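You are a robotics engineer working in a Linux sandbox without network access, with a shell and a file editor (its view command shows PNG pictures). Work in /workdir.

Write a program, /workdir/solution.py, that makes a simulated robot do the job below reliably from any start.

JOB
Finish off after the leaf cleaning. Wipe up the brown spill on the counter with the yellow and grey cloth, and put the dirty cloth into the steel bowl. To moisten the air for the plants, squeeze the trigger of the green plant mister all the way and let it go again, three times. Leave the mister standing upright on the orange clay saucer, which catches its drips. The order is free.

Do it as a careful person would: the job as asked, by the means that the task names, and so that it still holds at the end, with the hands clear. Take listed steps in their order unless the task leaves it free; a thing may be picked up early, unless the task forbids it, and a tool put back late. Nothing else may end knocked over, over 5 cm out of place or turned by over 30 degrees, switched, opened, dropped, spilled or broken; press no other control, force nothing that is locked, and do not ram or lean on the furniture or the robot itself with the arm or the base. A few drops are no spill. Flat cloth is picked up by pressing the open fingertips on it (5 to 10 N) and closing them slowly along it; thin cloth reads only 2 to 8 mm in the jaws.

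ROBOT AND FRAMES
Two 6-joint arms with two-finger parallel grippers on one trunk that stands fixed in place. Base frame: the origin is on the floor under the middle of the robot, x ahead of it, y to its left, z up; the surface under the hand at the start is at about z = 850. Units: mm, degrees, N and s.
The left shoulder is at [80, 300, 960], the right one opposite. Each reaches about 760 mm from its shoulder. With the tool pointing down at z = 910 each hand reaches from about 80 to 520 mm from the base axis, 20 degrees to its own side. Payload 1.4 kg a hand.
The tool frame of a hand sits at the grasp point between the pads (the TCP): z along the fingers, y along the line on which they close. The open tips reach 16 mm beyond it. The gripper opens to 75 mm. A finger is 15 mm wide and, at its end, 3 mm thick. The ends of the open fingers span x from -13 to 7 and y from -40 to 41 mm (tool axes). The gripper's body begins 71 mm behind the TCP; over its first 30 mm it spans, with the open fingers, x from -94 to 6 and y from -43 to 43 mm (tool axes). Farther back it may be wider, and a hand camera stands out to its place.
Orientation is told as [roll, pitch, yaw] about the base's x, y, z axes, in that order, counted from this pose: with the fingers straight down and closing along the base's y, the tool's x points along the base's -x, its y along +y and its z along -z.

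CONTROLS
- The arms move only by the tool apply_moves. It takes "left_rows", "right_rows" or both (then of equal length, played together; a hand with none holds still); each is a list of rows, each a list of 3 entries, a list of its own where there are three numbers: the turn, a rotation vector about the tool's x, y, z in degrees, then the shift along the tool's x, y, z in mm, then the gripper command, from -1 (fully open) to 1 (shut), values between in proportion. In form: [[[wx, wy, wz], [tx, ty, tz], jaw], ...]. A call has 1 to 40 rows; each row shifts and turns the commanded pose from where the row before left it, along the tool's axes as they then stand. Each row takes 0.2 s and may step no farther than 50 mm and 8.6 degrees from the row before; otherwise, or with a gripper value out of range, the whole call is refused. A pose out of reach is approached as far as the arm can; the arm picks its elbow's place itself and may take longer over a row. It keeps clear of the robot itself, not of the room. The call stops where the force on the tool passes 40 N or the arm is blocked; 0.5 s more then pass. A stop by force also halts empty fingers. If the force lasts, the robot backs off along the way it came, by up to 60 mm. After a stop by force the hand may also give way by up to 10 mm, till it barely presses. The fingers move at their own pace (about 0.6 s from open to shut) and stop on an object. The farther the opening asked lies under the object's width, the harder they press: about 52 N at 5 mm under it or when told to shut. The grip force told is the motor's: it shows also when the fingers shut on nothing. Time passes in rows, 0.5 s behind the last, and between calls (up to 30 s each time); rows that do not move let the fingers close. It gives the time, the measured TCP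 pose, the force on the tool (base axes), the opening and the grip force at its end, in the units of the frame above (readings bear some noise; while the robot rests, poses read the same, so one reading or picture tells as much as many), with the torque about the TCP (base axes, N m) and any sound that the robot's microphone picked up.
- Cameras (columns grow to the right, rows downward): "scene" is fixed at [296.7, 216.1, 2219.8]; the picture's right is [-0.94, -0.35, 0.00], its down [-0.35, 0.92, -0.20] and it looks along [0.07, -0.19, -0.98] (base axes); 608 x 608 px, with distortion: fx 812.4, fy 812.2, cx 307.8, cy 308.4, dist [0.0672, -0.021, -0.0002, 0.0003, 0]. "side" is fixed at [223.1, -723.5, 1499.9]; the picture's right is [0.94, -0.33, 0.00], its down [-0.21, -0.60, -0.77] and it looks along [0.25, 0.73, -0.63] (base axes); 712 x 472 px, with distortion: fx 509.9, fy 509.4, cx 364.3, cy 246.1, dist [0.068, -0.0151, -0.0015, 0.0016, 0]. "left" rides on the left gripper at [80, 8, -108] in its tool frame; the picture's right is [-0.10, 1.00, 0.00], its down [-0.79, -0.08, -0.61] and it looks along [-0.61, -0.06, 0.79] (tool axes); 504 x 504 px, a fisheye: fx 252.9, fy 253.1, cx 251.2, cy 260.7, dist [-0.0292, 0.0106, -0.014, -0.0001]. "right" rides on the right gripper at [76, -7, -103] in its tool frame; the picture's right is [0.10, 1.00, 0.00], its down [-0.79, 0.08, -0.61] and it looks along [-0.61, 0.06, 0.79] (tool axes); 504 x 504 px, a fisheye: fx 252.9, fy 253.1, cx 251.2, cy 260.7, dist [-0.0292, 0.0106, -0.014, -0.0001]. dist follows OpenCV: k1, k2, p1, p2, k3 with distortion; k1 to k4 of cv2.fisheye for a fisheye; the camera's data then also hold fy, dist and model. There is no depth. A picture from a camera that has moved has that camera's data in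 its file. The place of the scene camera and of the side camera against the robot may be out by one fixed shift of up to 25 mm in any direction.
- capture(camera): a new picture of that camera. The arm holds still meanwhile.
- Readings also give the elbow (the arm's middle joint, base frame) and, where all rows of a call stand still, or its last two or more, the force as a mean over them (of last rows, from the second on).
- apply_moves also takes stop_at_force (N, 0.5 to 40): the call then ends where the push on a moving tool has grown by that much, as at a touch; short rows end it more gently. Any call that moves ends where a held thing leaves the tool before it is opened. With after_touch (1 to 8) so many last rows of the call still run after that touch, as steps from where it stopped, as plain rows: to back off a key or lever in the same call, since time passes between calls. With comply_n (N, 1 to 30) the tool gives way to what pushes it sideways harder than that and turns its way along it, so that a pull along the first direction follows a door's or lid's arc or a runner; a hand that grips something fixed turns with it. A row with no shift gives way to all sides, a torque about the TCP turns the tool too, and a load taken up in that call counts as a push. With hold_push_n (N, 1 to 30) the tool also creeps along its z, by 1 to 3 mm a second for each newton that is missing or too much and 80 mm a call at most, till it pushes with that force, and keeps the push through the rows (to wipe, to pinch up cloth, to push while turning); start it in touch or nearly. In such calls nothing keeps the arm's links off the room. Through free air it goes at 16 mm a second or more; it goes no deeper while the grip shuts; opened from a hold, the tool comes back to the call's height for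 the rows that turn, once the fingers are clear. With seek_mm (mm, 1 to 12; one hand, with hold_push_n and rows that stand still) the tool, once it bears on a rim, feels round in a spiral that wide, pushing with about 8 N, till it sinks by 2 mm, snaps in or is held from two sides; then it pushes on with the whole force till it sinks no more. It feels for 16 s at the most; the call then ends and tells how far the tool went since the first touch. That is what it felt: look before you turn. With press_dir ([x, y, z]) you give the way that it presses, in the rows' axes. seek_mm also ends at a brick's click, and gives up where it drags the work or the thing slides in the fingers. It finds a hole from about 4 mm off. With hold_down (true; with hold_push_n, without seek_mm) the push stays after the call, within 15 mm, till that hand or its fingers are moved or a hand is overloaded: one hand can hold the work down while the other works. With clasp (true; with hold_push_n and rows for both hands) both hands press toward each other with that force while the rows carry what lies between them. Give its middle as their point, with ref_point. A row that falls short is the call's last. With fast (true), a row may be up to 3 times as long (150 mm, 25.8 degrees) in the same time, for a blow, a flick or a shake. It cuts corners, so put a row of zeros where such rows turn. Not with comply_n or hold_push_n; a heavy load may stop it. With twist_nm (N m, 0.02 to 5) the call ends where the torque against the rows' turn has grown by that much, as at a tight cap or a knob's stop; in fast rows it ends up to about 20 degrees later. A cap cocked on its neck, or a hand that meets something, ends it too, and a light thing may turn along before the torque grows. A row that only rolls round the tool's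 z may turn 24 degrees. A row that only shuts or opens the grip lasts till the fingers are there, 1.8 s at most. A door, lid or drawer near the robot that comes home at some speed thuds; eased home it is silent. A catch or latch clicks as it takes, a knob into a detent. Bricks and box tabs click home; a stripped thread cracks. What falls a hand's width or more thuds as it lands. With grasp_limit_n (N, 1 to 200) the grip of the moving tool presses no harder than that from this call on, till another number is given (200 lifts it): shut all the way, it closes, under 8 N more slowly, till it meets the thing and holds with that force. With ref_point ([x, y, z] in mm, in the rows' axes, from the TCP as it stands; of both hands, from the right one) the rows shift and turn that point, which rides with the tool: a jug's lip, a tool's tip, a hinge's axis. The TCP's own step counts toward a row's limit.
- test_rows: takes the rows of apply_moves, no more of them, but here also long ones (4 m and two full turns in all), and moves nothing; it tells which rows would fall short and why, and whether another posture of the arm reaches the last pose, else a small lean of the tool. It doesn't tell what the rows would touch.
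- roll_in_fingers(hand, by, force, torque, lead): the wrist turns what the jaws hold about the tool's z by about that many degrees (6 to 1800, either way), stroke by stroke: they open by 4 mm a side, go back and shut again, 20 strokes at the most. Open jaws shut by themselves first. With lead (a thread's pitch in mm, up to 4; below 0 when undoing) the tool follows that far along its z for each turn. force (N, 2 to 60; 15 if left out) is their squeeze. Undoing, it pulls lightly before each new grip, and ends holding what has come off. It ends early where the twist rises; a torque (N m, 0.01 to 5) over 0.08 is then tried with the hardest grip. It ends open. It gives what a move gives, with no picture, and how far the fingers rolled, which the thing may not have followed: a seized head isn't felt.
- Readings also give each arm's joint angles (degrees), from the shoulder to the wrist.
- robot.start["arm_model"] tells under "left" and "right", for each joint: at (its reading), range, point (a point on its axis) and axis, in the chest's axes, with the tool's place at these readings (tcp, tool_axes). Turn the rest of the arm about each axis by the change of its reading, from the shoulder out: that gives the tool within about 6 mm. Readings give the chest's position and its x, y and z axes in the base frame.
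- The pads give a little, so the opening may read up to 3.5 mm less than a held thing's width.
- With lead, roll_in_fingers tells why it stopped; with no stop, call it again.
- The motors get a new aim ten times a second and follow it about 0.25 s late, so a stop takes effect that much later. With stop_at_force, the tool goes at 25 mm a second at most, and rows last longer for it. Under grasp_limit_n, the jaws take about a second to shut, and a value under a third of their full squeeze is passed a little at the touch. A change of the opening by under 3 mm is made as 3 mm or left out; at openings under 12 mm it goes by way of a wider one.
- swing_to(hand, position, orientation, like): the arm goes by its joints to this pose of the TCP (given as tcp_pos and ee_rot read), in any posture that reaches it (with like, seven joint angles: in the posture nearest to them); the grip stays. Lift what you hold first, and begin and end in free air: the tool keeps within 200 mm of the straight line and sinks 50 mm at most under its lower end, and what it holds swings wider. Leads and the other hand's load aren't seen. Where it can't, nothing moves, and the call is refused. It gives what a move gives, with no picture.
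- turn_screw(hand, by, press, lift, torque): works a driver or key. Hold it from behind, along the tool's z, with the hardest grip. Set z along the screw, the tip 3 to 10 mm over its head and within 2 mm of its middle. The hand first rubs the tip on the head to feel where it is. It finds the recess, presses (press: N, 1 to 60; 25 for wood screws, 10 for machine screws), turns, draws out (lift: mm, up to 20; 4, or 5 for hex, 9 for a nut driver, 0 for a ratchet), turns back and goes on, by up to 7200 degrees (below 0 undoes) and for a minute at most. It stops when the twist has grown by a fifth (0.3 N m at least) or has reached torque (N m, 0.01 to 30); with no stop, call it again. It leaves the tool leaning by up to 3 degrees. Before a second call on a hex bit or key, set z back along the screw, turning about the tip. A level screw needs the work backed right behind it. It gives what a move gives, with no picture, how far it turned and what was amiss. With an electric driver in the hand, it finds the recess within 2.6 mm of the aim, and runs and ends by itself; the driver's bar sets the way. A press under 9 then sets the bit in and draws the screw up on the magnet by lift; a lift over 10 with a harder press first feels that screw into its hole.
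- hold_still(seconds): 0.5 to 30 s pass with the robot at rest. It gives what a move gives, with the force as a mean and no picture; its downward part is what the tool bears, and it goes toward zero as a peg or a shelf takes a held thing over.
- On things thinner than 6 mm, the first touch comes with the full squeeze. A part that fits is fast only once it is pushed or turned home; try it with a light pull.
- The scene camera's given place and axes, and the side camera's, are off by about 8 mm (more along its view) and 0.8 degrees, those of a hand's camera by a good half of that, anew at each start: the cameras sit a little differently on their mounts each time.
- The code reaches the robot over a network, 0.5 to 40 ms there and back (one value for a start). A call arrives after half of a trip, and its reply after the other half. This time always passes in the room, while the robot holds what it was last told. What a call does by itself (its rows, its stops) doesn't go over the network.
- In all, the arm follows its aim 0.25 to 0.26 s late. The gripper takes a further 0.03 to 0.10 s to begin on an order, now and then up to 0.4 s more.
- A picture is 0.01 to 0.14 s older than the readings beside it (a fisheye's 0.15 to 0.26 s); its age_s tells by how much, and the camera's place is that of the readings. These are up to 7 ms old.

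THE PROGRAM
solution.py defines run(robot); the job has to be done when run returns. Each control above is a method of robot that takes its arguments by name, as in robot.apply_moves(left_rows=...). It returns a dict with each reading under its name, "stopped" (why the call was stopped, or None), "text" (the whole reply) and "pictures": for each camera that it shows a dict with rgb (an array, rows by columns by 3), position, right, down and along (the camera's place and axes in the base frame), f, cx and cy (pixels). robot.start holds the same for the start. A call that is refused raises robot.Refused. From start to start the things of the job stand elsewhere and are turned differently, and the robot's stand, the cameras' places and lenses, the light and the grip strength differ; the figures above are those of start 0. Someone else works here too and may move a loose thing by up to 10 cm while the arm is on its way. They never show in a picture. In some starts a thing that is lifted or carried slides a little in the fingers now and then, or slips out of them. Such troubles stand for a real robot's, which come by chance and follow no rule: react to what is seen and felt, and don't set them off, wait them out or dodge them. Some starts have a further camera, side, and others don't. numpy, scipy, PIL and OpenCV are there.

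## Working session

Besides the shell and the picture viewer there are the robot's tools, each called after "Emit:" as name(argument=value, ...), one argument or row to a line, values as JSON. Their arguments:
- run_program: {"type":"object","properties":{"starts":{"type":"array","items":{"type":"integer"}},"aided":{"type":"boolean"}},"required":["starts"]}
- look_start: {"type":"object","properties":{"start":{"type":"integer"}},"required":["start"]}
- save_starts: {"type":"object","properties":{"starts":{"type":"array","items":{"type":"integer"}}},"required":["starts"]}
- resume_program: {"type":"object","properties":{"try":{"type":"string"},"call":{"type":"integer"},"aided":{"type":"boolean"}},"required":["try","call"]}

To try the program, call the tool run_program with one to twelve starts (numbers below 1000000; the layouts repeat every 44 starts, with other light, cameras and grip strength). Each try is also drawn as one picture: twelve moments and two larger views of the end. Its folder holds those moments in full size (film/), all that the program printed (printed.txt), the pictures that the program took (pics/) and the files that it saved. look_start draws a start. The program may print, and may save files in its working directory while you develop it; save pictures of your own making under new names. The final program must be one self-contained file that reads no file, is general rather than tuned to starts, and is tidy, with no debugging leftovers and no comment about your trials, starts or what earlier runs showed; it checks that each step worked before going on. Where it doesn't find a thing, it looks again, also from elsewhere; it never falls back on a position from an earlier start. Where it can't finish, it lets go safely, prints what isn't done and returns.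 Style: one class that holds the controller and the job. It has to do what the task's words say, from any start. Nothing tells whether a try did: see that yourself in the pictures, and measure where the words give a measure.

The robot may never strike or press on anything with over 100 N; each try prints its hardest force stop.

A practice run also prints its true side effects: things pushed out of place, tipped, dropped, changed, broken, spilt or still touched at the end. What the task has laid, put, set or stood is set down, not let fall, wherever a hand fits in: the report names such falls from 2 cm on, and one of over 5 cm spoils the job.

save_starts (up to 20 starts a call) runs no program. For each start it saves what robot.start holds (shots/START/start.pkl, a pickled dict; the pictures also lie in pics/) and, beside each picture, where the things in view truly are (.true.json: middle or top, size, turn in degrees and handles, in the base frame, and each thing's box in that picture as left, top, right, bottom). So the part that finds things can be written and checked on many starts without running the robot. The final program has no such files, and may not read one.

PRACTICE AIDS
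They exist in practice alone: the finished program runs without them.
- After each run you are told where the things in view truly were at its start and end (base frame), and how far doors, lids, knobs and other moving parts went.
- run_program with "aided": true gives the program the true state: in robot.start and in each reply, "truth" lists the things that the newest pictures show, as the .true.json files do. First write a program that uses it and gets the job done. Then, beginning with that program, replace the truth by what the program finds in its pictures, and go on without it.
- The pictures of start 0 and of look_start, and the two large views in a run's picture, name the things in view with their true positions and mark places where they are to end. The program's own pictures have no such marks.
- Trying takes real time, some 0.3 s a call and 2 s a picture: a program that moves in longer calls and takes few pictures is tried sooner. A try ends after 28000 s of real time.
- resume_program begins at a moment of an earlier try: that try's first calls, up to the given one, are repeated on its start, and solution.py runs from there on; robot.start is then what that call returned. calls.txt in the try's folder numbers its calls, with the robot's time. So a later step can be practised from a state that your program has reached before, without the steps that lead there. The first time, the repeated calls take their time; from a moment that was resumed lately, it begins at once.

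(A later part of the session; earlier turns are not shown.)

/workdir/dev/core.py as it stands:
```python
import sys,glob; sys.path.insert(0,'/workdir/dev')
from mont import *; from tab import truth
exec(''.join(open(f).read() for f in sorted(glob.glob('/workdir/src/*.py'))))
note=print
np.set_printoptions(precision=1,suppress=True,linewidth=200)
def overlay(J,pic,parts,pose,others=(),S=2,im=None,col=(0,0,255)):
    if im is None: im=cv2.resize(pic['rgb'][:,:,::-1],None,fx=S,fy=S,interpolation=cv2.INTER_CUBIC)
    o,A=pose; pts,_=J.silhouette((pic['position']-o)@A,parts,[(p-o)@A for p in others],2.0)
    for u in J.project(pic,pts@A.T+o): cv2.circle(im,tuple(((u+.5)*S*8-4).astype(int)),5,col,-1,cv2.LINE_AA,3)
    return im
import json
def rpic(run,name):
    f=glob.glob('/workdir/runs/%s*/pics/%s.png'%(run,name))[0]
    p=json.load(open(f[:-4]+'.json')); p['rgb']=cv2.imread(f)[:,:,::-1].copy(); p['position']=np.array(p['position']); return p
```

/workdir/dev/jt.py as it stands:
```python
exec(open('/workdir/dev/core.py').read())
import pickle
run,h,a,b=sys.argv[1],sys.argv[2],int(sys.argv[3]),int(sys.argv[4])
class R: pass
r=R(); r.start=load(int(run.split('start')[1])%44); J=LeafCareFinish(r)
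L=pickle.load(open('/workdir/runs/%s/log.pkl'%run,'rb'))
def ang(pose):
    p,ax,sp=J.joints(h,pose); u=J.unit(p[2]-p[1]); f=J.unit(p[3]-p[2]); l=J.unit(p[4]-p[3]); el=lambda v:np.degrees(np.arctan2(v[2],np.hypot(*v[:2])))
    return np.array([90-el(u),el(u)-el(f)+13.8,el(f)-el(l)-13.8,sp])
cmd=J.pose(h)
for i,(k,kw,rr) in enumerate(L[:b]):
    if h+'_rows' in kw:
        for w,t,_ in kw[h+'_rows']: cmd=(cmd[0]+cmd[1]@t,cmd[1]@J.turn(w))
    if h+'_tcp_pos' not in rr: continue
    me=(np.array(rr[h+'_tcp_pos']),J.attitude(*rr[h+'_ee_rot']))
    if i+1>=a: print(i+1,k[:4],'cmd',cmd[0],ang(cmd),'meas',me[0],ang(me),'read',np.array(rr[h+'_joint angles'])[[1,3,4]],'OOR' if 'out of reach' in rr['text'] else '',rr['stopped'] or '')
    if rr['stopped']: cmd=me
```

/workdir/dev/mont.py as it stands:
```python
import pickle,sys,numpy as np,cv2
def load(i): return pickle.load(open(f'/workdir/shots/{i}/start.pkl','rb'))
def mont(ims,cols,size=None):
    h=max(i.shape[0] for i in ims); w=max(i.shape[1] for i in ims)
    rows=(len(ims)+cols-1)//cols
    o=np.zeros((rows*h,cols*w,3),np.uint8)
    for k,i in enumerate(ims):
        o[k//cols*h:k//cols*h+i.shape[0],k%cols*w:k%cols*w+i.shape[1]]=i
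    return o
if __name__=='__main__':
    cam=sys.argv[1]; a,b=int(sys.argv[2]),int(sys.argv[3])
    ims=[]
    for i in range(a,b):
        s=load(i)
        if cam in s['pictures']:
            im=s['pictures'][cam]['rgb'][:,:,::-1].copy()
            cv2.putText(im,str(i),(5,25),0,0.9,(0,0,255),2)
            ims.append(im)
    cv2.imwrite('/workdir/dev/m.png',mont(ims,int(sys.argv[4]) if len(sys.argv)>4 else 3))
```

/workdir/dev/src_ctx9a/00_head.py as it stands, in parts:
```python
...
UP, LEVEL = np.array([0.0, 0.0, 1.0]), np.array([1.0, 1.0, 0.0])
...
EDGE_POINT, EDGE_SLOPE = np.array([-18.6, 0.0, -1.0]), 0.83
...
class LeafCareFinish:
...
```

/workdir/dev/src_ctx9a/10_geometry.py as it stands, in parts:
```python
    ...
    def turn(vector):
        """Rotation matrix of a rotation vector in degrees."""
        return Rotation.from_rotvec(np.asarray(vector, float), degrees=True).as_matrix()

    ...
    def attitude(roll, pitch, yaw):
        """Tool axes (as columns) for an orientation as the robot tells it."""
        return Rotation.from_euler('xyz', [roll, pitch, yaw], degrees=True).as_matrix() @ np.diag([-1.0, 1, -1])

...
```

Emit:
run_program(
  starts=[113,157,201],
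  aided=true,
)

```text
start 113: the program ran to its end; ended at 479 s after 437 calls; force stops 0; side effects: basin was pushed out of place; picture: runs/036_start113/film.png
truly, at the start (base frame, mm): microfibre cloth middle [457.0, 190.0, 856.0], its own corners [[582.0, 112.0, 853.0], [598.0, 179.0, 858.0], [346.0, 129.0, 859.0], [323.0, 117.0, 854.0]], 57% lying open; steel mixing bowl middle [450.0, -220.0, 912.0], turned -90.0 degrees; trigger of the mister middle [660.0, 79.0, 1030.0], turned to -0.0 degrees (shut 0.0, open 20.0); plant mister middle [660.0, 40.0, 931.0], turned -90.0 degrees; plant saucer middle [708.0, -228.0, 864.0], turned 178.0 degrees; mid-height leaf at the front of the middle plant middle [543.0, 451.0, 1011.0], turned to 0.0 degrees (shut 0.0, open 55.0); wilted leaf middle [608.0, 420.0, 975.0], turned -90.0 degrees; largest low leaf at the front of the middle plant middle [560.0, 486.0, 988.0], turned to 0.0 degrees (shut 0.0, open 55.0); long leaf of the back plant middle [630.0, 280.0, 1054.0], turned to 0.4 degrees (shut 0.0, open 55.0); low leaf at the front right of the left plant middle [380.0, 609.0, 952.0], turned to 0.5 degrees (shut 0.0, open 55.0); dark leaf of the left plant middle [501.0, 563.0, 1040.0], turned to 0.8 degrees (shut 0.0, open 55.0); mid-height leaf at the front right of the middle p middle [624.0, 410.0, 1004.0], turned to 0.3 degrees (shut 0.0, open 55.0); stalk of the mid-height leaf at the front of the m middle [595.0, 479.0, 1003.0], turned to 0.1 degrees (shut 0.0, open -45.0); high leaf at the front of the middle plant middle [569.0, 521.0, 1029.0], turned to 0.1 degrees (shut 0.0, open 55.0); second largest low leaf at the front of the middle middle [578.0, 513.0, 982.0], turned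 to -0.0 degrees (shut 0.0, open 55.0); stalk of the largest low leaf at the front of the  middle [602.0, 488.0, 979.0], turned to 0.0 degrees (shut 0.0, open -45.0)
truly, at the end (base frame, mm): microfibre cloth middle [509.0, -180.0, 882.0], its own corners [[461.0, -167.0, 861.0], [491.0, -248.0, 865.0], [445.0, -164.0, 887.0], [472.0, -147.0, 863.0]], 18% lying open; steel mixing bowl middle [514.0, -190.0, 912.0], turned -99.0 degrees; trigger of the mister middle [732.0, -77.0, 1030.0], turned to -0.0 degrees (shut 0.0, open 20.0); plant mister middle [744.0, -115.0, 931.0], turned -72.0 degrees; plant saucer middle [708.0, -228.0, 864.0], turned 178.0 degrees; mid-height leaf at the front of the middle plant middle [543.0, 451.0, 1011.0], turned to 0.0 degrees (shut 0.0, open 55.0); low leaf at the front right of the left plant middle [380.0, 609.0, 952.0], turned to 0.5 degrees (shut 0.0, open 55.0); wilted leaf middle [608.0, 420.0, 975.0], turned -90.0 degrees; mid-height leaf at the front right of the middle p middle [624.0, 410.0, 1004.0], turned to 0.3 degrees (shut 0.0, open 55.0); long leaf of the back plant middle [630.0, 280.0, 1054.0], turned to 0.4 degrees (shut 0.0, open 55.0); larger mid-height leaf at the front left of the ba middle [672.0, 370.0, 1028.0], turned to 0.1 degrees (shut 0.0, open 55.0); larger high leaf at the front left of the back pla middle [707.0, 383.0, 1074.0], turned to 0.0 degrees (shut 0.0, open 55.0); silver dragon alocasia in the purple pot middle [655.0, 485.0, 912.0], turned -90.0 degrees; stalk of the long leaf of the back plant middle [722.0, 287.0, 1033.0], turned to 0.1 degrees (shut 0.0, open -45.0); low leaf at the front of the back plant middle [718.0, 320.0, 951.0], turned to 0.0 degrees (shut 0.0, open 55.0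); smaller high leaf at the front of the back plant middle [744.0, 312.0, 1122.0], turned to 0.3 degrees (shut 0.0, open 55.0)
truly, parts that move: trigger of the mister turns from 0 (shut) to 20 (open) degrees: -0 at the start, -0 to 20 on the way, -0 at the end; mid-height leaf at the front of the middle plant turns from 0 (shut) to 55 (open) degrees: 0 at the start, 0 to 0 on the way, 0 at the end; largest low leaf at the front of the middle plant turns from 0 (shut) to 55 (open) degrees: 0 at the start, 0 to 0 on the way, 0 at the end; long leaf of the back plant turns from 0 (shut) to 55 (open) degrees: 0.4 at the start, 0.4 to 0.4 on the way, 0.4 at the end; low leaf at the front right of the left plant turns from 0 (shut) to 55 (open) degrees: 0.5 at the start, 0.5 to 0.5 on the way, 0.5 at the end; dark leaf of the left plant turns from 0 (shut) to 55 (open) degrees: 0.8 at the start, 0.8 to 0.8 on the way, 0.8 at the end; mid-height leaf at the front right of the middle p turns from 0 (shut) to 55 (open) degrees: 0.3 at the start, 0.3 to 0.3 on the way, 0.3 at the end; stalk of the mid-height leaf at the front of the m turns from 0 (shut) to -45 (open) degrees: 0.1 at the start, 0.1 to 0.1 on the way, 0.1 at the end
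Not done: mister on the saucer (the mister is not on the saucer)
calls 437 t 478.6 cpu 124 clicks 3 stops [(75, 'stopped in row 12 (right hand)'), (82, 'stopped in row 5 (right hand):'), (83, 'stopped in row 9 (right hand):'), (84, 'stopped in row 9 (right hand):')] reach [] heard []

start 157: the program ran to its end; ended at 259 s after 209 calls; force stops 0; side effects: none; picture: runs/036_start157/film.png
truly, at the start (base frame, mm): microfibre cloth middle [457.0, 190.0, 856.0], its own corners [[582.0, 112.0, 853.0], [598.0, 179.0, 858.0], [346.0, 129.0, 859.0], [323.0, 117.0, 854.0]], 57% lying open; steel mixing bowl middle [450.0, -220.0, 912.0], turned -90.0 degrees; trigger of the mister middle [660.0, 79.0, 1030.0], turned to -0.0 degrees (shut 0.0, open 20.0); plant mister middle [660.0, 40.0, 931.0], turned -90.0 degrees; plant saucer middle [708.0, -228.0, 864.0], turned 178.0 degrees; mid-height leaf at the front of the middle plant middle [543.0, 451.0, 1011.0], turned to 0.0 degrees (shut 0.0, open 55.0); wilted leaf middle [608.0, 420.0, 975.0], turned -90.0 degrees; largest low leaf at the front of the middle plant middle [560.0, 486.0, 988.0], turned to 0.0 degrees (shut 0.0, open 55.0); long leaf of the back plant middle [630.0, 280.0, 1054.0], turned to 0.4 degrees (shut 0.0, open 55.0); dark leaf of the left plant middle [501.0, 563.0, 1040.0], turned to 0.8 degrees (shut 0.0, open 55.0); low leaf at the front right of the left plant middle [380.0, 609.0, 952.0], turned to 0.5 degrees (shut 0.0, open 55.0); mid-height leaf at the front right of the middle p middle [624.0, 410.0, 1004.0], turned to 0.3 degrees (shut 0.0, open 55.0); stalk of the mid-height leaf at the front of the m middle [595.0, 479.0, 1003.0], turned to 0.1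 degrees (shut 0.0, open -45.0); high leaf at the front of the middle plant middle [569.0, 521.0, 1029.0], turned to 0.1 degrees (shut 0.0, open 55.0); second largest low leaf at the front of the middle middle [578.0, 513.0, 982.0], turned to -0.0 degrees (shut 0.0, open 55.0); stalk of the largest low leaf at the front of the  middle [602.0, 488.0, 979.0], turned to 0.0 degrees (shut 0.0, open -45.0)
truly, at the end (base frame, mm): microfibre cloth middle [440.0, -217.0, 883.0], its own corners [[397.0, -199.0, 862.0], [411.0, -277.0, 872.0], [377.0, -193.0, 888.0], [409.0, -186.0, 860.0]], 18% lying open; steel mixing bowl middle [450.0, -220.0, 912.0], turned -90.0 degrees; trigger of the mister middle [691.0, -197.0, 1038.0], turned to -0.0 degrees (shut 0.0, open 20.0); plant mister middle [723.0, -220.0, 939.0], turned -36.0 degrees; plant saucer middle [708.0, -228.0, 864.0], turned 178.0 degrees; mid-height leaf at the front of the middle plant middle [543.0, 451.0, 1011.0], turned to 0.0 degrees (shut 0.0, open 55.0); dark leaf of the left plant middle [501.0, 563.0, 1040.0], turned to 0.8 degrees (shut 0.0, open 55.0); mid-height leaf at the front right of the left pla middle [439.0, 631.0, 1027.0], turned to 0.0 degrees (shut 0.0, open 55.0); wilted leaf middle [608.0, 420.0, 975.0], turned -90.0 degrees; high leaf at the front of the middle plant middle [569.0, 521.0, 1029.0], turned to 0.1 degrees (shut 0.0, open 55.0); stalk of the mid-height leaf at the front of the m middle [595.0, 479.0, 1003.0], turned to 0.1 degrees (shut 0.0, open -45.0); mid-height leaf at the front right of the middle p middle [624.0, 410.0, 1004.0], turned to 0.3 degrees (shut 0.0, open 55.0); smaller high leaf at the front of the left plant middle [386.0, 683.0, 1077.0], turned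 to 0.1 degrees (shut 0.0, open 55.0); long leaf of the back plant middle [630.0, 280.0, 1054.0], turned to 0.4 degrees (shut 0.0, open 55.0); stalk of the high leaf at the front of the middle  middle [609.0, 504.0, 1004.0], turned to 0.0 degrees (shut 0.0, open -45.0); high leaf at the front right of the middle plant middle [635.0, 455.0, 1031.0], turned to 0.0 degrees (shut 0.0, open 55.0)
truly, parts that move: trigger of the mister turns from 0 (shut) to 20 (open) degrees: -0 at the start, -0 to 20 on the way, -0 at the end; mid-height leaf at the front of the middle plant turns from 0 (shut) to 55 (open) degrees: 0 at the start, 0 to 0 on the way, 0 at the end; largest low leaf at the front of the middle plant turns from 0 (shut) to 55 (open) degrees: 0 at the start, 0 to 0 on the way, 0 at the end; long leaf of the back plant turns from 0 (shut) to 55 (open) degrees: 0.4 at the start, 0.4 to 0.4 on the way, 0.4 at the end; dark leaf of the left plant turns from 0 (shut) to 55 (open) degrees: 0.8 at the start, 0.8 to 0.8 on the way, 0.8 at the end; low leaf at the front right of the left plant turns from 0 (shut) to 55 (open) degrees: 0.5 at the start, 0.5 to 0.5 on the way, 0.5 at the end; mid-height leaf at the front right of the middle p turns from 0 (shut) to 55 (open) degrees: 0.3 at the start, 0.3 to 0.3 on the way, 0.3 at the end; stalk of the mid-height leaf at the front of the m turns from 0 (shut) to -45 (open) degrees: 0.1 at the start, 0.1 to 0.1 on the way, 0.1 at the end
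calls 209 t 258.9 cpu 28 clicks 3 stops [(90, 'stopped in row 12 (right hand)'), (91, 'stopped in row 9 (right hand):'), (92, 'stopped in row 9 (right hand):'), (97, 'stopped in row 6 (right hand):')] reach [] heard []

start 201: the program ran to its end; ended at 325 s after 255 calls; force stops 0; side effects: none; picture: runs/036_start201/film.png
truly, at the start (base frame, mm): microfibre cloth middle [457.0, 190.0, 856.0], its own corners [[582.0, 112.0, 853.0], [598.0, 179.0, 858.0], [346.0, 129.0, 859.0], [323.0, 117.0, 854.0]], 57% lying open; steel mixing bowl middle [450.0, -220.0, 912.0], turned -90.0 degrees; trigger of the mister middle [660.0, 79.0, 1030.0], turned to -0.0 degrees (shut 0.0, open 20.0); plant mister middle [660.0, 40.0, 931.0], turned -90.0 degrees; plant saucer middle [708.0, -228.0, 864.0], turned 178.0 degrees; mid-height leaf at the front of the middle plant middle [543.0, 451.0, 1011.0], turned to 0.0 degrees (shut 0.0, open 55.0); wilted leaf middle [608.0, 420.0, 975.0], turned -90.0 degrees; largest low leaf at the front of the middle plant middle [560.0, 486.0, 988.0], turned to 0.0 degrees (shut 0.0, open 55.0); long leaf of the back plant middle [630.0, 280.0, 1054.0], turned to 0.4 degrees (shut 0.0, open 55.0); dark leaf of the left plant middle [501.0, 563.0, 1040.0], turned to 0.8 degrees (shut 0.0, open 55.0); low leaf at the front right of the left plant middle [380.0, 609.0, 952.0], turned to 0.5 degrees (shut 0.0, open 55.0); mid-height leaf at the front right of the middle p middle [624.0, 410.0, 1004.0], turned to 0.3 degrees (shut 0.0, open 55.0); stalk of the mid-height leaf at the front of the m middle [595.0, 479.0, 1003.0], turned to 0.1 degrees (shut 0.0, open -45.0); high leaf at the front of the middle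 plant middle [569.0, 521.0, 1029.0], turned to 0.1 degrees (shut 0.0, open 55.0); second largest low leaf at the front of the middle middle [578.0, 513.0, 982.0], turned to -0.0 degrees (shut 0.0, open 55.0); stalk of the largest low leaf at the front of the  middle [602.0, 488.0, 979.0], turned to 0.0 degrees (shut 0.0, open -45.0)
truly, at the end (base frame, mm): microfibre cloth middle [440.0, -219.0, 883.0], its own corners [[411.0, -237.0, 857.0], [399.0, -254.0, 869.0], [377.0, -191.0, 910.0], [397.0, -214.0, 858.0]], 18% lying open; steel mixing bowl middle [450.0, -220.0, 912.0], turned -90.0 degrees; trigger of the mister middle [679.0, -202.0, 1038.0], turned to -0.0 degrees (shut 0.0, open 20.0); plant mister middle [712.0, -223.0, 939.0], turned -32.0 degrees; plant saucer middle [708.0, -228.0, 864.0], turned 178.0 degrees; mid-height leaf at the front of the middle plant middle [543.0, 451.0, 1011.0], turned to 0.0 degrees (shut 0.0, open 55.0); dark leaf of the left plant middle [501.0, 563.0, 1040.0], turned to 0.8 degrees (shut 0.0, open 55.0); low leaf at the front right of the left plant middle [380.0, 609.0, 952.0], turned to 0.5 degrees (shut 0.0, open 55.0); mid-height leaf at the front right of the left pla middle [439.0, 631.0, 1027.0], turned to 0.0 degrees (shut 0.0, open 55.0); wilted leaf middle [608.0, 420.0, 975.0], turned -90.0 degrees; high leaf at the front of the middle plant middle [569.0, 521.0, 1029.0], turned to 0.1 degrees (shut 0.0, open 55.0); stalk of the mid-height leaf at the front of the m middle [595.0, 479.0, 1003.0], turned to 0.1 degrees (shut 0.0, open -45.0); second largest low leaf at the front of the middle middle [578.0, 513.0, 982.0], turned to -0.0 degrees (shut 0.0, open 55.0); mid-height leaf at the front right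 of the middle p middle [624.0, 410.0, 1004.0], turned to 0.3 degrees (shut 0.0, open 55.0); smaller high leaf at the front of the left plant middle [386.0, 683.0, 1077.0], turned to 0.1 degrees (shut 0.0, open 55.0); long leaf of the back plant middle [630.0, 280.0, 1054.0], turned to 0.4 degrees (shut 0.0, open 55.0)
truly, parts that move: trigger of the mister turns from 0 (shut) to 20 (open) degrees: -0 at the start, -0 to 20 on the way, -0 at the end; mid-height leaf at the front of the middle plant turns from 0 (shut) to 55 (open) degrees: 0 at the start, 0 to 0 on the way, 0 at the end; largest low leaf at the front of the middle plant turns from 0 (shut) to 55 (open) degrees: 0 at the start, 0 to 0 on the way, 0 at the end; long leaf of the back plant turns from 0 (shut) to 55 (open) degrees: 0.4 at the start, 0.4 to 0.4 on the way, 0.4 at the end; dark leaf of the left plant turns from 0 (shut) to 55 (open) degrees: 0.8 at the start, 0.8 to 0.8 on the way, 0.8 at the end; low leaf at the front right of the left plant turns from 0 (shut) to 55 (open) degrees: 0.5 at the start, 0.5 to 0.5 on the way, 0.5 at the end; mid-height leaf at the front right of the middle p turns from 0 (shut) to 55 (open) degrees: 0.3 at the start, 0.3 to 0.3 on the way, 0.3 at the end; stalk of the mid-height leaf at the front of the m turns from 0 (shut) to -45 (open) degrees: 0.1 at the start, 0.1 to 0.1 on the way, 0.1 at the end
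calls 255 t 324.1 cpu 34 clicks 3 stops [(75, 'stopped in row 12 (right hand)'), (80, 'stopped in row 6 (right hand):'), (81, 'stopped in row 9 (right hand):'), (82, 'stopped in row 9 (right hand):')] reach [] heard []
```

```bash
cd /workdir && python dev/jt.py 036_start113 right 73 125 | cut -c1-150; grep -v " fit " runs/036_start113/notes.txt | sed -n 14,70p | cut -c1-160
```

```text
73 hold cmd [ 645.    53.1 1018.5] [ 51.4  71.2 -37.9  63.4] meas [ 643.5   52.3 1025.2] [ 50.7  71.6 -38.5  64.4] read [ 50.7  71.6 -38.4]  
75 appl cmd [ 640.2   51.2 1125.8] [ 45.2  64.2 -32.6  49.2] meas [ 642.5   53.3 1049.3] [ 48.4  66.5 -26.4  53.5] read [ 48.3  66.4 -26.4]  stopped i
76 appl cmd [ 641.4   52.9 1126.9] [ 45.5  59.3 -22.9  40.2] meas [ 642.9   53.5 1093.9] [ 46.7  61.9 -23.3  44.8] read [ 46.7  61.7 -23.2]  
77 hold cmd [ 641.4   52.9 1126.9] [ 45.5  59.3 -22.9  40.2] meas [ 642.7   53.6 1094.1] [ 46.7  61.8 -23.3  44.6] read [ 46.7  61.7 -23.2]  
80 appl cmd [ 677.1  -22.  1128.6] [ 41.   71.8 -36.   64.7] meas [ 681.7  -21.  1096.5] [ 43.   72.2 -34.4  65.5] read [ 43.   72.1 -34.3]  
82 appl cmd [ 719.5  -97.7 1122.8] [ 42.6  70.2 -35.2  61.2] meas [ 719.1 -100.8 1078.1] [ 43.2  72.2 -30.2  65.6] read [ 43.2  72.1 -30.1]  stopped i
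83 appl cmd [ 713.7 -102.5 1152.5] [ 40.   68.4 -31.3  57.4] meas [ 716.3 -101.9 1087.2] [ 41.9  71.5 -27.4  64. ] read [ 41.9  71.4 -27.4]  stopped i
84 appl cmd [ 713.1 -102.8 1160.8] [ 39.5  65.6 -26.3  51.8] meas [ 715.7 -101.9 1098.7] [ 41.4  68.8 -23.1  58.3] read [ 41.4  68.8 -23.1]  stopped i
85 appl cmd [ 712.  -102.9 1181.2] [ 39.4  60.  -19.5  41.4] meas [ 715.4 -103.2 1146.9] [ 40.3  63.2 -20.2  47.3] read [ 40.3  63.1 -20.1]  
86 hold cmd [ 712.  -102.9 1181.2] [ 39.4  60.  -19.5  41.4] meas [ 715.3 -102.7 1146.8] [ 40.3  63.2 -20.3  47.3] read [ 40.3  63.1 -20.2]  
89 appl cmd [ 732.9 -159.3 1123.9] [ 41.6  72.  -36.1  65.1] meas [ 733.6 -158.4 1088.8] [ 42.3  72.8 -31.5  67. ] read [ 42.3  72.7 -31.5]  stopped i
90 appl cmd [ 726.8 -159.7 1163.8] [ 39.1  69.  -32.7  58.7] meas [ 731.1 -158.9 1096.9] [ 41.2  71.8 -28.3  64.7] read [ 41.2  71.8 -28.3]  stopped i
91 appl cmd [ 727.2 -159.7 1170.2] [ 38.9  65.8 -27.2  52.3] meas [ 730.2 -159.  1107. ] [ 40.5  69.3 -23.8  59.3] read [ 40.6  69.2 -23.7]  stopped i
92 appl cmd [ 725.7 -159.9 1190.2] [ 38.7  60.4 -20.1  42. ] meas [ 728.9 -159.2 1128.9] [ 39.9  64.5 -17.5  49.7] read [ 39.9  64.5 -17.5]  stopped i
93 appl cmd [ 724.3 -160.1 1196.9] [ 38.6  58.1 -16.9  38.1] meas [ 728.1 -159.1 1140.9] [ 39.9  60.9 -13.   43. ] read [ 40.   60.8 -12.9]  stopped i
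94 appl cmd [ 722.  -160.4 1228.4] [40.3 47.  -6.6 21.5] meas [ 720.4 -160.7 1214.2] [39.  51.  -7.8 26.9] read [39.  51.  -7.9]  
95 appl cmd [ 714.2 -107.  1108. ] [ 40.9  76.5 -39.6  75.4] meas [ 721.1 -107.8 1097.2] [ 42.6  74.5 -37.6  70.7] read [ 42.6  74.5 -37.7]  
96 appl cmd [ 715.4 -106.7 1070.6] [ 43.8  80.4 -46.3  83.3] meas [ 724.1 -106.5 1061.1] [ 45.9  77.3 -43.7  77.2] read [ 45.8  77.3 -43.7]  
97 appl cmd [ 711.7 -107.2 1070.3] [ 42.6  81.4 -44.9  86.2] meas [ 721.5 -106.2 1049.4] [ 45.7  78.7 -43.3  80.5] read [ 45.8  78.6 -43.3]  
98 appl cmd [ 712.6 -108.2 1029. ] [ 44.7  82.9 -44.1  87.7] meas [ 720.6 -106.7 1029.9] [ 46.3  79.6 -42.1  82.7] read [ 46.4  79.5 -42.2]  
99 appl cmd [ 720.6 -106.7 1029.9] [ 46.3  79.6 -42.1  82.7] meas [ 726.9 -106.  1030.1] [ 47.7  77.  -41.1  76.6] read [ 47.7  76.9 -40.9]  
100 appl cmd [ 720.6 -106.7 1029.9] [ 46.3  79.6 -42.1  82.7] meas [ 726.8 -105.5 1029.9] [ 47.8  77.  -41.1  76.6] read [ 47.8  76.9 -41. ]  
101 appl cmd [ 720.6 -106.7 1029.9] [ 46.3  79.6 -42.1  82.7] meas [ 727.2 -105.2 1034.4] [ 47.8  76.9 -41.9  76.3] read [ 47.8  76.9 -41.9]  
102 hold cmd [ 720.6 -106.7 1029.9] [ 46.3  79.6 -42.1  82.7] meas [ 727.2 -105.2 1034.4] [ 47.8  76.9 -41.9  76.3] read [ 47.8  76.9 -41.9]  
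105 appl cmd [ 668.3 -120.8 1196.2] [ 30.9  86.9 -54.9  66.3] meas [ 667.7 -121.1 1204.8] [ 32.1  86.3 -59.   58.1] read [ 32.   86.3 -58.9]  
106 appl cmd [ 259.5 -467.  1107. ] [38.4 39.9 45.1 43.7] meas [ 265.  -467.7 1093.7] [41.9 40.1 37.7 38. ] read [-41.9 123.8  37.7]  
109 appl cmd [ 381.7 -359.8 1067.4] [32.3 65.6 17.6 89.7] meas [ 386.9 -358.3 1064.5] [34.  67.1 10.1 84.2] read [-34.1 135.1  10.2]  
111 appl cmd [ 527.3 -222.9 1044.6] [  1.3 118.  -12.1 144.8] meas [ 532.2 -225.7 1050.9] [  1.3 120.2 -18.5 138.9] read [ -1.4 122.9 -18.5]  
113 appl cmd [ 610.7 -144.6 1019.4] [ 25.7 117.8 -59.7  56.7] meas [ 621.4 -144.1 1043.9] [ 27.  114.9 -63.2  49.6] read [ 27.  114.9 -63.2]  
115 hold cmd [ 610.7 -144.6 1019.4] [ 25.7 117.8 -59.7  56.7] meas [ 621.3 -144.1 1043.9] [ 27.  114.9 -63.2  49.6] read [ 27.  114.9 -63.2]  
117 appl cmd [ 669.7 -130.5 1021.7] [ 35.9  99.3 -50.9  74.2] meas [ 677.  -128.5 1048.7] [ 36.6  96.8 -54.1  67.8] read [ 36.6  96.8 -54.1]  
118 appl cmd [ 663.7 -130.3 1018.4] [ 34.7 100.8 -49.9  76.2] meas [ 675.5 -127.5 1044.6] [ 36.5  97.3 -53.9  68.2] read [ 36.5  97.2 -53.7]  
119 appl cmd [ 661.6 -132.4 1011.6] [ 34.5 101.5 -48.9  78.2] meas [ 673.4 -128.8 1031.9] [ 36.4  98.2 -52.3  71.5] read [ 36.5  98.1 -52.3]  
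120 hold cmd [ 661.6 -132.4 1011.6] [ 34.5 101.5 -48.9  78.2] meas [ 673.2 -128.9 1030.8] [ 36.5  98.3 -52.3  71.4] read [ 36.5  98.2 -52.3]  
122 appl cmd [ 690.6 -123.2 1005.6] [ 40.4  91.3 -43.4  89.3] meas [ 697.9 -122.2 1035.5] [ 40.6  88.9 -46.2  83.6] read [ 40.6  88.8 -46.2]  
123 appl cmd [ 688.8 -125.5  998. ] [ 40.7  92.5 -44.5  87.1] meas [ 699.  -122.8 1034. ] [ 41.   88.8 -46.7  82.6] read [ 40.9  88.8 -46.6]  
124 appl cmd [ 686.5 -124.9  994.9] [ 40.3  92.9 -43.4  89.2] meas [ 698.4 -122.3 1031.6] [ 40.9  89.  -46.3  83.5] read [ 40.9  89.  -46.2]  
125 hold cmd [ 686.5 -124.9  994.9] [ 40.3  92.9 -43.4  89.2] meas [ 698.3 -122.2 1031.5] [ 40.9  89.  -46.3  83.4] read [ 40.9  89.  -46.2]  
   #40 None ['heard: click']
   squeezed 51.7 53.4
#41 squeeze left -> True
#43 enclose_mister left -> True
   #44 None ['heard: click']
   squeezed 51.1 54.2
#45 squeeze left -> True
   way out 38 -5 105 [27. 27. 27. 27. 27. 31. 36. 42. 47. 55. 75. 80. 81.]
#48 attempt -> None
#49 on_saucer -> False
   plan left [ 30.  30. -95.]
   plan left [ 30.  30. -90.]
   plan right [30. 30. 27.]
   plan right [30. 30. 27.]
   shifts [1. 0. 0.]
   shifts [1. 0. 0.]
   shifts [0. 0. 0.]
   slant [-7.   1.8]
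   slant [-6.7  1.7]
   slant [-6.2  2.2]
   shifts [0. 0. 1.]
#67 approach_mister right -> True
   place (0.0, 167.0, 0.0)
#71 enclose_mister right -> True
   slant [-6.7  2. ]
#74 grip_mister right -> True
   #75 stopped in row 12 (right hand): the arm was blocked; the commanded pose is now the measured one ['stopped in row 12 (right hand): the arm was blocked; th
   hoisted [0.4 0.2 9.7] lag 33
#76 hoist right -> True
   head 0.93 [-1.4  0.7  0. ]
   stances [(27, array([46., -3.,  0.])), (27, array([56., -3.,  0.])), (22, array([-44.,  -3.,   0.]))]
#79 carry_way right -> ((46.0 -3 0) ([ 683.    21.9 1050.9]/[-4.4 90.5  4. ] [ 738.9  -86.  1050.9]/[-6.5 90.4  6.1] [ 761.4 -151.1 1050.9]/[-9.2 90.3  8.7] [ 7
   shifts [2. 0. 0.]
   #82 stopped in row 5 (right hand): the arm was blocked; the commanded pose is now the measured one ['stopped in row 5 (right hand): the arm was blocked; the 
   #83 stopped in row 9 (right hand): the arm was blocked; the commanded pose is now the measured one ['stopped in row 9 (right hand): the arm was blocked; the 
   #84 stopped in row 9 (right hand): the arm was blocked; the commanded pose is now the measured one ['stopped in row 9 (right hand): the arm was blocked; the 
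   hoisted [-0.3 -1.3 13.2] lag 35
#85 hoist right -> True
   head 0.72 [ 3.9 -1.9  0. ]
   stances [(27, array([46., -3.,  0.])), (27, array([56., -3.,  0.])), (21, array([-44.,  -3.,   0.]))]
#88 carry_way right -> ((46.2 -3 0) ([ 756.2 -149.4 1050.7]/[-9.4 90.4  9. ] [ 756.2 -149.6 1050.7]/[-11.9  90.1  11.6] [ 755.5 -173.5 1050.7]/[-14.8  89.8  14.
   #89 stopped in row 6 (right hand): the arm was blocked; the commanded pose is now the measured one ['stopped in row 6 (right hand): the arm was blocked; the 
   #90 stopped in row 9 (right hand): the arm was blocked; the commanded pose is now the measured one ['stopped in row 9 (right hand): the arm was blocked; the 
   #91 stopped in row 9 (right hand): the arm was blocked; the commanded pose is now the measured one ['stopped in row 9 (right hand): the arm was blocked; the 
   #92 stopped in row 10 (right hand): the arm was blocked; the commanded pose is now the measured one ['stopped in row 10 (right hand): the arm was blocked; th
   #93 stopped in row 8 (right hand): the arm was blocked; the commanded pose is now the measured one ['stopped in row 8 (right hand): the arm was blocked; the 
   hoisted [-7.7 -1.6 33.3] lag 14
#94 hoist right -> False
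   too high by [6.7 1.5 5.2]
   head 0.69 [ 1.5 -0.7  0. ]
   way out 22 -1 110 [34. 35. 35. 35. 35. 38. 34. 25. 17. 16. 20. 26. 34.]
#105 let_go_mister right -> None
#107 on_saucer -> False
   plan left [-421.  -20.  -98.]
   plan left [-461.  -20.  -93.]
   plan right [ -20. -421.   27.]
   plan right [ -22. -421.   27.]
```

```bash
cd /workdir && cat > dev/gap3.py <<'E'
exec(open('/workdir/dev/core.py').read())
import pickle,os,re
class R: pass
r=R(); r.start=load(0); J=LeafCareFinish(r)
out=[]
for d in sorted(glob.glob('/workdir/runs/0[23]*')):
    if not os.path.exists(d+'/log.pkl') or int(os.path.basename(d)[:3])<22: continue
    st=int(d.split('start')[1]); L=pickle.load(open(d+'/log.pkl','rb')); N=open(d+'/notes.txt').read().split('\n')
    g=[l for l in N if re.match(r'#\d+ (lift|grip)_mister',l)]
    if not g: continue
    h=g[0].split()[2]; n=int(g[0].split()[0][1:])
    fits=[l for l in N if re.match(r'#\d+ fit',l) and int(l.split()[0][1:])<=n]
    f=fits[-1]; k=int(f.split()[0][1:])
    edge=np.array(re.search(r'edge \[(.*?)\]',f).group(1).split(),float)
    m=re.search(r'true \[(.*?)\] yaw (\S+)',f)
    if not m: continue
    c=np.array(m.group(1).split(','),float); yaw=float(m.group(2))
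    rr=L[k-2][2]; P=np.array(rr[h+'_tcp_pos']); A=J.attitude(*rr[h+'_ee_rot'])
    true=np.r_[c[:2],850]+J.turn((yaw+180)*UP)@edge-A@EDGE_POINT
    sl=[l for l in N if l.startswith('   slant')]
    e=[int(l.split()[0][1:]) for l in N if re.match(r'#\d+ let_go_mister',l)][0]
    S=load(st%44); cmd=(np.array(S[h+'_tcp_pos']),J.attitude(*S[h+'_ee_rot'])); gaps=[]
    for i,(kk,kw,rr) in enumerate(L[:e],1):
        if h+'_rows' not in kw: continue
        for w,t,_ in kw[h+'_rows']: cmd=(cmd[0]+cmd[1]@t,cmd[1]@J.turn(w))
        me=(np.array(rr[h+'_tcp_pos']),J.attitude(*rr[h+'_ee_rot']))
        if i>k and not rr['stopped']: gaps.append((np.linalg.norm(cmd[0]-me[0]),np.linalg.norm(cmd[0]-me[0]-(true-P))))
        if rr['stopped']: cmd=me
    gaps=np.array(gaps)
    out.append((st%44,os.path.basename(d),h[0],np.round(true-P),sl[-1][9:] if sl else '','read max %.0f true max %.0f'%tuple(gaps.max(0)),'B' if any(x[2].get('stopped') for x in L[k:e]) else ''))
for o in sorted(out,key=lambda o:o[0]): print(*o)
E
python dev/gap3.py
```

```text
2 022_start46 r [-8.  2.  1.]  read max 54 true max 54 
3 022_start47 r [-8.  2. -1.]  read max 58 true max 59 
4 022_start48 r [ 1. -2. -5.]  read max 59 true max 64 
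5 022_start49 r [-12.   1.   7.]  read max 48 true max 43 
6 022_start50 r [-12.   2.  10.]  read max 44 true max 37 
7 022_start51 r [-7. -1.  5.]  read max 51 true max 47 
8 022_start52 r [ 2.  0. -5.]  read max 54 true max 59 
10 022_start54 r [  3.   5. -13.]  read max 61 true max 74 
11 023_start55 r [-0.  3. -5.]  read max 46 true max 51 
12 023_start56 r [ 12.   1. -20.]  read max 57 true max 78 
13 023_start57 r [  4.   2. -11.]  read max 46 true max 57 
14 023_start58 r [  3.   0. -11.]  read max 54 true max 66 
15 023_start59 r [  5.  -1. -11.]  read max 51 true max 62 
16 023_start60 r [-1.  2. -4.]  read max 57 true max 62 
17 023_start61 r [-5. -1.  3.]  read max 52 true max 49 
19 023_start63 r [-7.  2.  2.]  read max 53 true max 51 
20 024_start152 r [  8.   2. -15.]  read max 54 true max 70 
20 028_start108 r [  7.   1. -15.] [-3.   0.6] read max 52 true max 68 
21 025_start65 r [-12.  -0.   7.]  read max 55 true max 50 
22 025_start66 r [-9.  1.  3.]  read max 54 true max 51 
24 025_start68 r [-9.  1.  0.]  read max 57 true max 57 
25 025_start69 r [ 19.  -2. -27.]  read max 47 true max 76 B
25 026_start69 r [ 18.  -1. -26.] [-6.   2.3] read max 55 true max 85 B
25 031_start113 r [ 18.  -2. -27.] [-6.6  2. ] read max 47 true max 76 B
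25 034_start113 r [ 18.  -2. -27.] [-7.3  2. ] read max 43 true max 73 B
25 034_start157 r [ 19.  -2. -27.] [-6.3  1.9] read max 63 true max 93 B
25 035_start113 r [ 18.  -1. -27.] [-6.3  2.2] read max 55 true max 84 B
25 035_start157 r [ 19.  -2. -27.] [-6.1  2.4] read max 62 true max 91 B
25 035_start201 r [ 18.  -1. -27.] [-5.6  2.3] read max 57 true max 86 B
25 035_start69 r [ 19.  -2. -26.] [-6.   2.3] read max 63 true max 91 
25 036_start113 r [ 19.  -2. -27.] [-6.5  2.4] read max 35 true max 66 B
25 036_start157 r [ 20.  -2. -29.] [-6.   2.1] read max 30 true max 63 B
25 036_start201 r [ 19.  -1. -28.] [-6.8  1.9] read max 37 true max 64 B
26 027_start70 r [-12.   3.   3.] [ 1.8 -0.1] read max 57 true max 56 
28 027_start72 r [-7.  2.  2.] [0.3 0.1] read max 61 true max 59 
29 027_start73 r [  8.  -0. -14.] [-3.6  0.1] read max 55 true max 69 
30 027_start74 r [  5.   1. -10.] [-2.6  2.9] read max 54 true max 64 
32 027_start76 r [-13.   5.  -2.] [-0.2 -6.9] read max 54 true max 58 
33 024_start165 r [  4.   3. -18.]  read max 59 true max 78 
33 025_start253 r [  5.   3. -19.]  read max 73 true max 92 B
33 026_start253 r [  5.   5. -19.] [-3.3  4.5] read max 63 true max 83 
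33 028_start77 r [  5.   4. -18.] [-3.4  5. ] read max 59 true max 78 
33 031_start121 r [  6.   6. -20.] [-3.8  5. ] read max 52 true max 72 
33 034_start165 r [  4.   3. -17.] [-3.   4.6] read max 61 true max 79 
34 024_start166 l [ 0. -0. -2.]  read max 46 true max 48 
35 024_start167 l [  7.   0. -13.]  read max 49 true max 63 
35 028_start79 l [  8.   1. -13.] [1.3 1.4] read max 50 true max 64 
35 031_start123 l [  8.   1. -13.] [1.9 2.3] read max 52 true max 66 
36 024_start168 r [ 1.  1. -4.]  read max 57 true max 61 
36 025_start256 r [-1. -0. -4.]  read max 41 true max 45 
36 028_start80 r [-1.  2. -4.] [-0.4  0.9] read max 45 true max 49 
36 031_start124 r [-2.  1. -5.] [-0.6  1. ] read max 38 true max 42 
37 028_start81 r [-1.  4. -7.] [-1.7  3.6] read max 52 true max 60 
37 031_start125 r [-2.  2. -7.] [-1.1  3.5] read max 52 true max 60 
38 024_start170 r [-2.  2. -3.]  read max 52 true max 56 
38 028_start82 r [ 0. -0. -4.] [-1.2  4.3] read max 54 true max 57 
39 027_start83 r [-5.  1.  0.] [ 1.  -0.7] read max 61 true max 61 
40 027_start84 r [-5.  2.  0.] [-0.5  0.6] read max 59 true max 59 
41 024_start173 l [-7. -2.  2.]  read max 51 true max 50 
41 025_start173 l [-5.  1.  2.]  read max 50 true max 48 
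41 025_start217 l [-8. -2.  2.]  read max 56 true max 54 
41 026_start173 l [-7. -1.  2.] [ 3.8 -0.2] read max 50 true max 48 
41 026_start217 r [-29.  -7.  12.] [3.4 0.2] read max 64 true max 59 
41 028_start85 l [-5.  0.  1.] [ 3.9 -0.3] read max 52 true max 51 
41 031_start129 r [-22.  -6.  14.] [ 1.6 -1. ] read max 60 true max 50 
41 031_start261 r [-19.  -1.  15.] [3.1 0.6] read max 66 true max 55 
41 034_start129 l [-8. -3.  2.] [ 1.8 -1. ] read max 60 true max 59 
42 024_start174 l [-6. -2.  2.]  read max 52 true max 51 
42 028_start86 l [-5. -2.  2.] [-3.3  2.3] read max 54 true max 52 
42 031_start130 l [-6. -1.  2.] [-2.7  2.6] read max 54 true max 53 
43 027_start87 r [-4.  1. -2.] [-0.  -0.5] read max 61 true max 62 
```

```bash
cd /workdir && python dev/jt.py 035_start157 right 534 541 | cut -c1-150; python dev/jt.py 035_start157 right 645 651 | cut -c1-150;  python dev/jt.py 034_start113 right 514 522 | cut -c1-150; python - <<'E'
import pickle
L=pickle.load(open('/workdir/runs/035_start157/log.pkl','rb'))
print(L[538][1]); print(L[538][2]['text'][:1500])
E
```

```text
534 appl cmd [621.1  44.4 995.5] [ 42.5  89.4 -42.7  90.6] meas [ 623.9   47.5 1024.3] [ 42.   88.2 -45.8  84.3] read [ 41.9  88.1 -45.8]  
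535 hold cmd [621.1  44.4 995.5] [ 42.5  89.4 -42.7  90.6] meas [ 624.    47.5 1024.3] [ 42.   88.1 -45.8  84.3] read [ 42.   88.1 -45.8]  
537 appl cmd [ 621.6   44.9 1012.4] [ 41.7  89.2 -44.1  87.8] meas [ 624.2   47.1 1026. ] [ 41.9  88.1 -45.9  84.3] read [ 41.9  88.1 -45.8]  
538 appl cmd [ 622.2   45.4 1029.4] [ 40.9  88.8 -45.5  85.1] meas [ 623.3   48.4 1026.9] [ 41.8  88.1 -45.8  84.4] read [ 41.8  88.  -45.8]  
539 appl cmd [ 622.8   45.8 1046.4] [ 40.3  88.2 -46.7  82.6] meas [ 623.5   48.2 1025.1] [ 41.9  88.1 -45.7  84.5] read [ 41.9  88.  -45.7]  stopped 
540 appl cmd [ 623.2   48.1 1049.7] [ 40.8  87.8 -48.1  79.9] meas [ 623.3   48.3 1026.5] [ 41.8  88.2 -45.9  84.2] read [ 41.8  88.1 -45.9]  
541 appl cmd [ 622.9   48.1 1074.3] [ 39.9  87.1 -50.2  75.6] meas [ 623.7   47.5 1028.6] [ 41.7  88.2 -46.3  83.4] read [ 41.7  88.  -46.2]  
645 appl cmd [ 618.4   44.2 1094.3] [ 36.9  87.5 -47.8  80.4] meas [ 617.7   43.6 1028.6] [ 39.4  90.  -43.7  88.6] read [ 39.4  90.  -43.7]  stopped 
646 appl cmd [ 617.6   43.6 1053. ] [ 38.3  89.7 -46.   84. ] meas [ 618.2   43.  1030.5] [ 39.3  90.  -43.8  88.4] read [ 39.3  89.9 -43.7]  
647 appl cmd [ 617.5   43.7 1077.5] [ 37.5  89.  -48.2  79.6] meas [ 617.9   43.4 1033.7] [ 39.2  90.  -44.3  87.5] read [ 39.2  89.9 -44.2]  
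648 appl cmd [ 616.6   43.2 1094.3] [ 36.   87.6 -45.4  85.1] meas [ 615.8   41.5 1029.4] [ 38.2  89.8 -40.1  95.8] read [ 38.2  89.7 -40.1]  stopped 
649 appl cmd [ 616.    41.7 1053.7] [ 37.1  89.4 -42.4  91.1] meas [ 615.7   41.5 1028.4] [ 38.2  89.8 -40.1  95.8] read [ 38.2  89.8 -40.1]  stopped 
650 appl cmd [ 616.4   42.1 1027.9] [ 39.7  91.6 -47.5  81.1] meas [ 615.7   41.2 1027.6] [ 39.3  91.6 -46.3  83.5] read [ 39.3  91.5 -46.1]  
651 appl cmd [ 617.1   42.9 1049.1] [ 38.8  90.6 -48.   80. ] meas [ 615.1   42.1 1028.7] [ 39.2  91.6 -46.1  83.8] read [ 39.2  91.5 -46.1]  
515 appl cmd [ 630.2   36.9 1010.5] [ 42.   88.8 -43.8  88.4] meas [ 632.1   40.  1029.3] [ 42.   87.9 -46.6  82.9] read [ 42.   87.7 -46.4]  
516 hold cmd [ 630.2   36.9 1010.5] [ 42.   88.8 -43.8  88.4] meas [ 632.1   40.  1029.3] [ 42.   87.9 -46.6  82.9] read [ 42.   87.7 -46.4]  
518 appl cmd [ 630.1   37.4 1034.8] [ 40.8  88.6 -46.1  83.9] meas [ 631.9   40.4 1031.3] [ 41.8  87.8 -46.5  83.1] read [ 41.9  87.7 -46.4]  
519 appl cmd [ 629.9   38.  1059.2] [ 39.9  88.  -48.2  79.7] meas [ 631.9   39.7 1029.1] [ 42.   88.1 -46.9  82.1] read [ 42.   88.1 -46.9]  stopped 
520 appl cmd [ 631.5   39.5 1045.8] [ 41.2  88.  -48.5  78.9] meas [ 631.9   39.7 1030.6] [ 41.9  88.1 -47.   82. ] read [ 41.9  88.1 -46.9]  
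521 appl cmd [ 631.1   39.4 1062.4] [ 40.6  87.6 -50.   75.9] meas [ 632.    39.4 1031.8] [ 41.8  88.1 -46.9  82.2] read [ 41.8  88.  -46.9]  
522 appl cmd [ 630.7   39.2 1079.1] [ 40.   87.1 -51.5  73.1] meas [ 631.6   40.2 1029.3] [ 42.   88.1 -46.8  82.3] read [ 42.   88.1 -46.9]  stopped 
{'right_rows': [[[-0.07841588572339848, -2.388263790520381, 0.6698676474942252], [-16.7865815095191, 1.3556259566073487, 2.3483539771413473], 1.0]]}
time_s: 524.6
left_tcp_pos: [314.3, 367.2, 1089.9]
left_ee_rot: [-1.0, -52.4, 16.6]
left_wrist_force: [-0.1, 0.2, 0.0]
left_moment: [0.01, 0.01, 0.0]
left_opening: 74.5
left_gripper_force: 0.0
left_joint angles: [-14.6, -35.6, 0.0, 116.9, 46.3, 90.6, 1.2]
left_elbow: [-68.9, 266.1, 1174.9]
right_tcp_pos: [623.5, 48.2, 1025.1]
right_ee_rot: [147.4, -83.4, -126.6]
right_wrist_force: [-0.7, 0.2, -2.0]
right_moment: [0.08, -0.11, 0.0]
right_opening: 28.1
right_gripper_force: 53.1
right_joint angles: [35.2, 41.9, 0.0, 88.0, -45.7, 104.6, 2.1]
right_elbow: [220.1, -187.0, 1156.0]
right joints allow a turn about the tool's z of: [110.0, -110.0]
chest position: [0.0, 0.1, 959.9]
chest axes: [[1.0, 0.0, 0.0], [0.0, 1.0, 0.0], [0.0, 0.0, 1.0]]
stops so far: 33
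stopped in row 1 (right hand): the arm was blocked; the commanded pose is now the measured one
```

```bash
cd /workdir && python - <<'E'
import pickle
L=pickle.load(open('/workdir/runs/036_start113/log.pkl','rb'))
t0=0
for i in range(72,102):
    k,kw,r=L[i]
    if 'right_tcp_pos' in r:
        print(i+1,k[:5],len(kw.get('right_rows',[])),'dt %.1f'%(r['time_s']-t0),r['right_tcp_pos'],'F',r['right_wrist_force'],'M',r['right_moment'],'B' if r['stopped'] else '', [x for x in r if 'mean' in x])
    t0=r.get('time_s',t0)
print(L[76][2]['text'])
E
```

```text
73 hold_ 0 dt 76.0 [643.5, 52.3, 1025.2] F [-5.2, -4.2, 0.3] M [0.06, -0.07, 0.02]  ['left_mean force', 'right_mean force']
75 apply 12 dt 3.5 [642.5, 53.3, 1049.3] F [0.9, 0.3, -1.7] M [0.06, -0.06, 0.02] B []
76 apply 9 dt 2.4 [642.9, 53.5, 1093.9] F [-2.6, -1.8, -6.8] M [0.05, -0.09, -0.01]  []
77 hold_ 0 dt 1.0 [642.7, 53.6, 1094.1] F [0.8, 0.7, -4.7] M [0.01, -0.05, -0.01]  ['left_mean force', 'right_mean force']
80 apply 5 dt 6.4 [681.7, -21.0, 1096.5] F [11.4, 7.5, -2.1] M [-0.01, 0.08, -0.08]  []
82 apply 5 dt 2.2 [719.1, -100.8, 1078.1] F [0.0, 0.9, -0.5] M [-0.01, -0.04, 0.01] B []
83 apply 9 dt 2.8 [716.3, -101.9, 1087.2] F [0.8, 0.7, -0.5] M [0.04, -0.03, 0.02] B []
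84 apply 9 dt 2.9 [715.7, -101.9, 1098.7] F [0.0, 0.1, -1.0] M [-0.01, -0.05, 0.0] B []
85 apply 10 dt 2.6 [715.4, -103.2, 1146.9] F [12.7, 4.8, -1.7] M [-0.02, 0.1, -0.07]  []
86 hold_ 0 dt 1.1 [715.3, -102.7, 1146.8] F [5.9, 2.6, -3.0] M [-0.02, 0.04, -0.02]  ['left_mean force', 'right_mean force']
89 apply 6 dt 11.9 [733.6, -158.4, 1088.8] F [0.0, 0.1, -0.8] M [-0.02, -0.06, -0.05] B []
90 apply 9 dt 2.8 [731.1, -158.9, 1096.9] F [0.6, -0.4, -0.4] M [-0.02, -0.03, -0.01] B []
91 apply 9 dt 2.9 [730.2, -159.0, 1107.0] F [0.1, 0.6, -1.0] M [0.0, -0.07, -0.03] B []
92 apply 10 dt 3.0 [728.9, -159.2, 1128.9] F [-0.1, 0.7, -0.5] M [0.03, -0.07, 0.0] B []
93 apply 8 dt 2.7 [728.1, -159.1, 1140.9] F [0.8, -0.1, -0.6] M [0.01, -0.1, -0.01] B []
94 apply 10 dt 2.5 [720.4, -160.7, 1214.2] F [-5.9, -0.5, -6.4] M [0.05, -0.08, 0.01]  []
95 apply 13 dt 3.2 [721.1, -107.8, 1097.2] F [5.8, 2.9, -2.8] M [-0.01, 0.0, 0.01]  []
96 apply 4 dt 1.3 [724.1, -106.5, 1061.1] F [-4.6, -1.9, 0.1] M [-0.11, 0.14, 0.04]  []
97 apply 1 dt 0.9 [721.5, -106.2, 1049.4] F [8.4, 1.7, -3.7] M [-0.02, -0.01, 0.03]  []
98 apply 6 dt 1.7 [720.6, -106.7, 1029.9] F [-0.6, -0.3, -0.2] M [-0.04, 0.17, -0.02]  []
99 apply 2 dt 1.0 [726.9, -106.0, 1030.1] F [-8.5, -2.2, -3.3] M [0.06, 0.01, 0.0]  []
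100 apply 1 dt 0.7 [726.8, -105.5, 1029.9] F [-5.8, -1.5, -1.6] M [0.07, -0.01, -0.07]  ['left_mean force', 'right_mean force']
101 apply 6 dt 1.9 [727.2, -105.2, 1034.4] F [-4.2, -1.9, -2.2] M [0.11, -0.1, 0.01]  ['left_mean force', 'right_mean force']
102 hold_ 0 dt 1.1 [727.2, -105.2, 1034.4] F [-4.8, -1.7, -1.7] M [0.07, -0.09, 0.01]  ['left_mean force', 'right_mean force']
time_s: 82.9
left_tcp_pos: [314.1, 367.3, 1090.4]
left_ee_rot: [-0.6, -52.6, 16.2]
left_wrist_force: [0.0, -0.3, 0.3]
left_mean force: [0.23, -0.34, 0.07]
left_moment: [-0.01, -0.03, 0.05]
left_opening: 75.0
left_gripper_force: 0.0
left_joint angles: [-14.5, -35.7, 0.0, 116.9, 46.2, 90.8, 1.0]
left_elbow: [-70.0, 266.0, 1174.0]
right_tcp_pos: [642.7, 53.6, 1094.1]
right_ee_rot: [129.0, -83.9, -126.2]
right_wrist_force: [0.8, 0.7, -4.7]
right_mean force: [0.82, 0.62, -5.14]
right_moment: [0.01, -0.05, -0.01]
right_opening: 28.3
right_gripper_force: 54.4
right_joint angles: [39.5, 46.7, 0.0, 61.7, -23.2, 126.8, 1.9]
right_elbow: [224.2, -164.8, 1141.1]
chest position: [0.4, 0.1, 960.1]
chest axes: [[1.0, 0.0, -0.0001], [0.0, 1.0, 0.0], [0.0001, 0.0, 1.0]]
stops so far: 1
```

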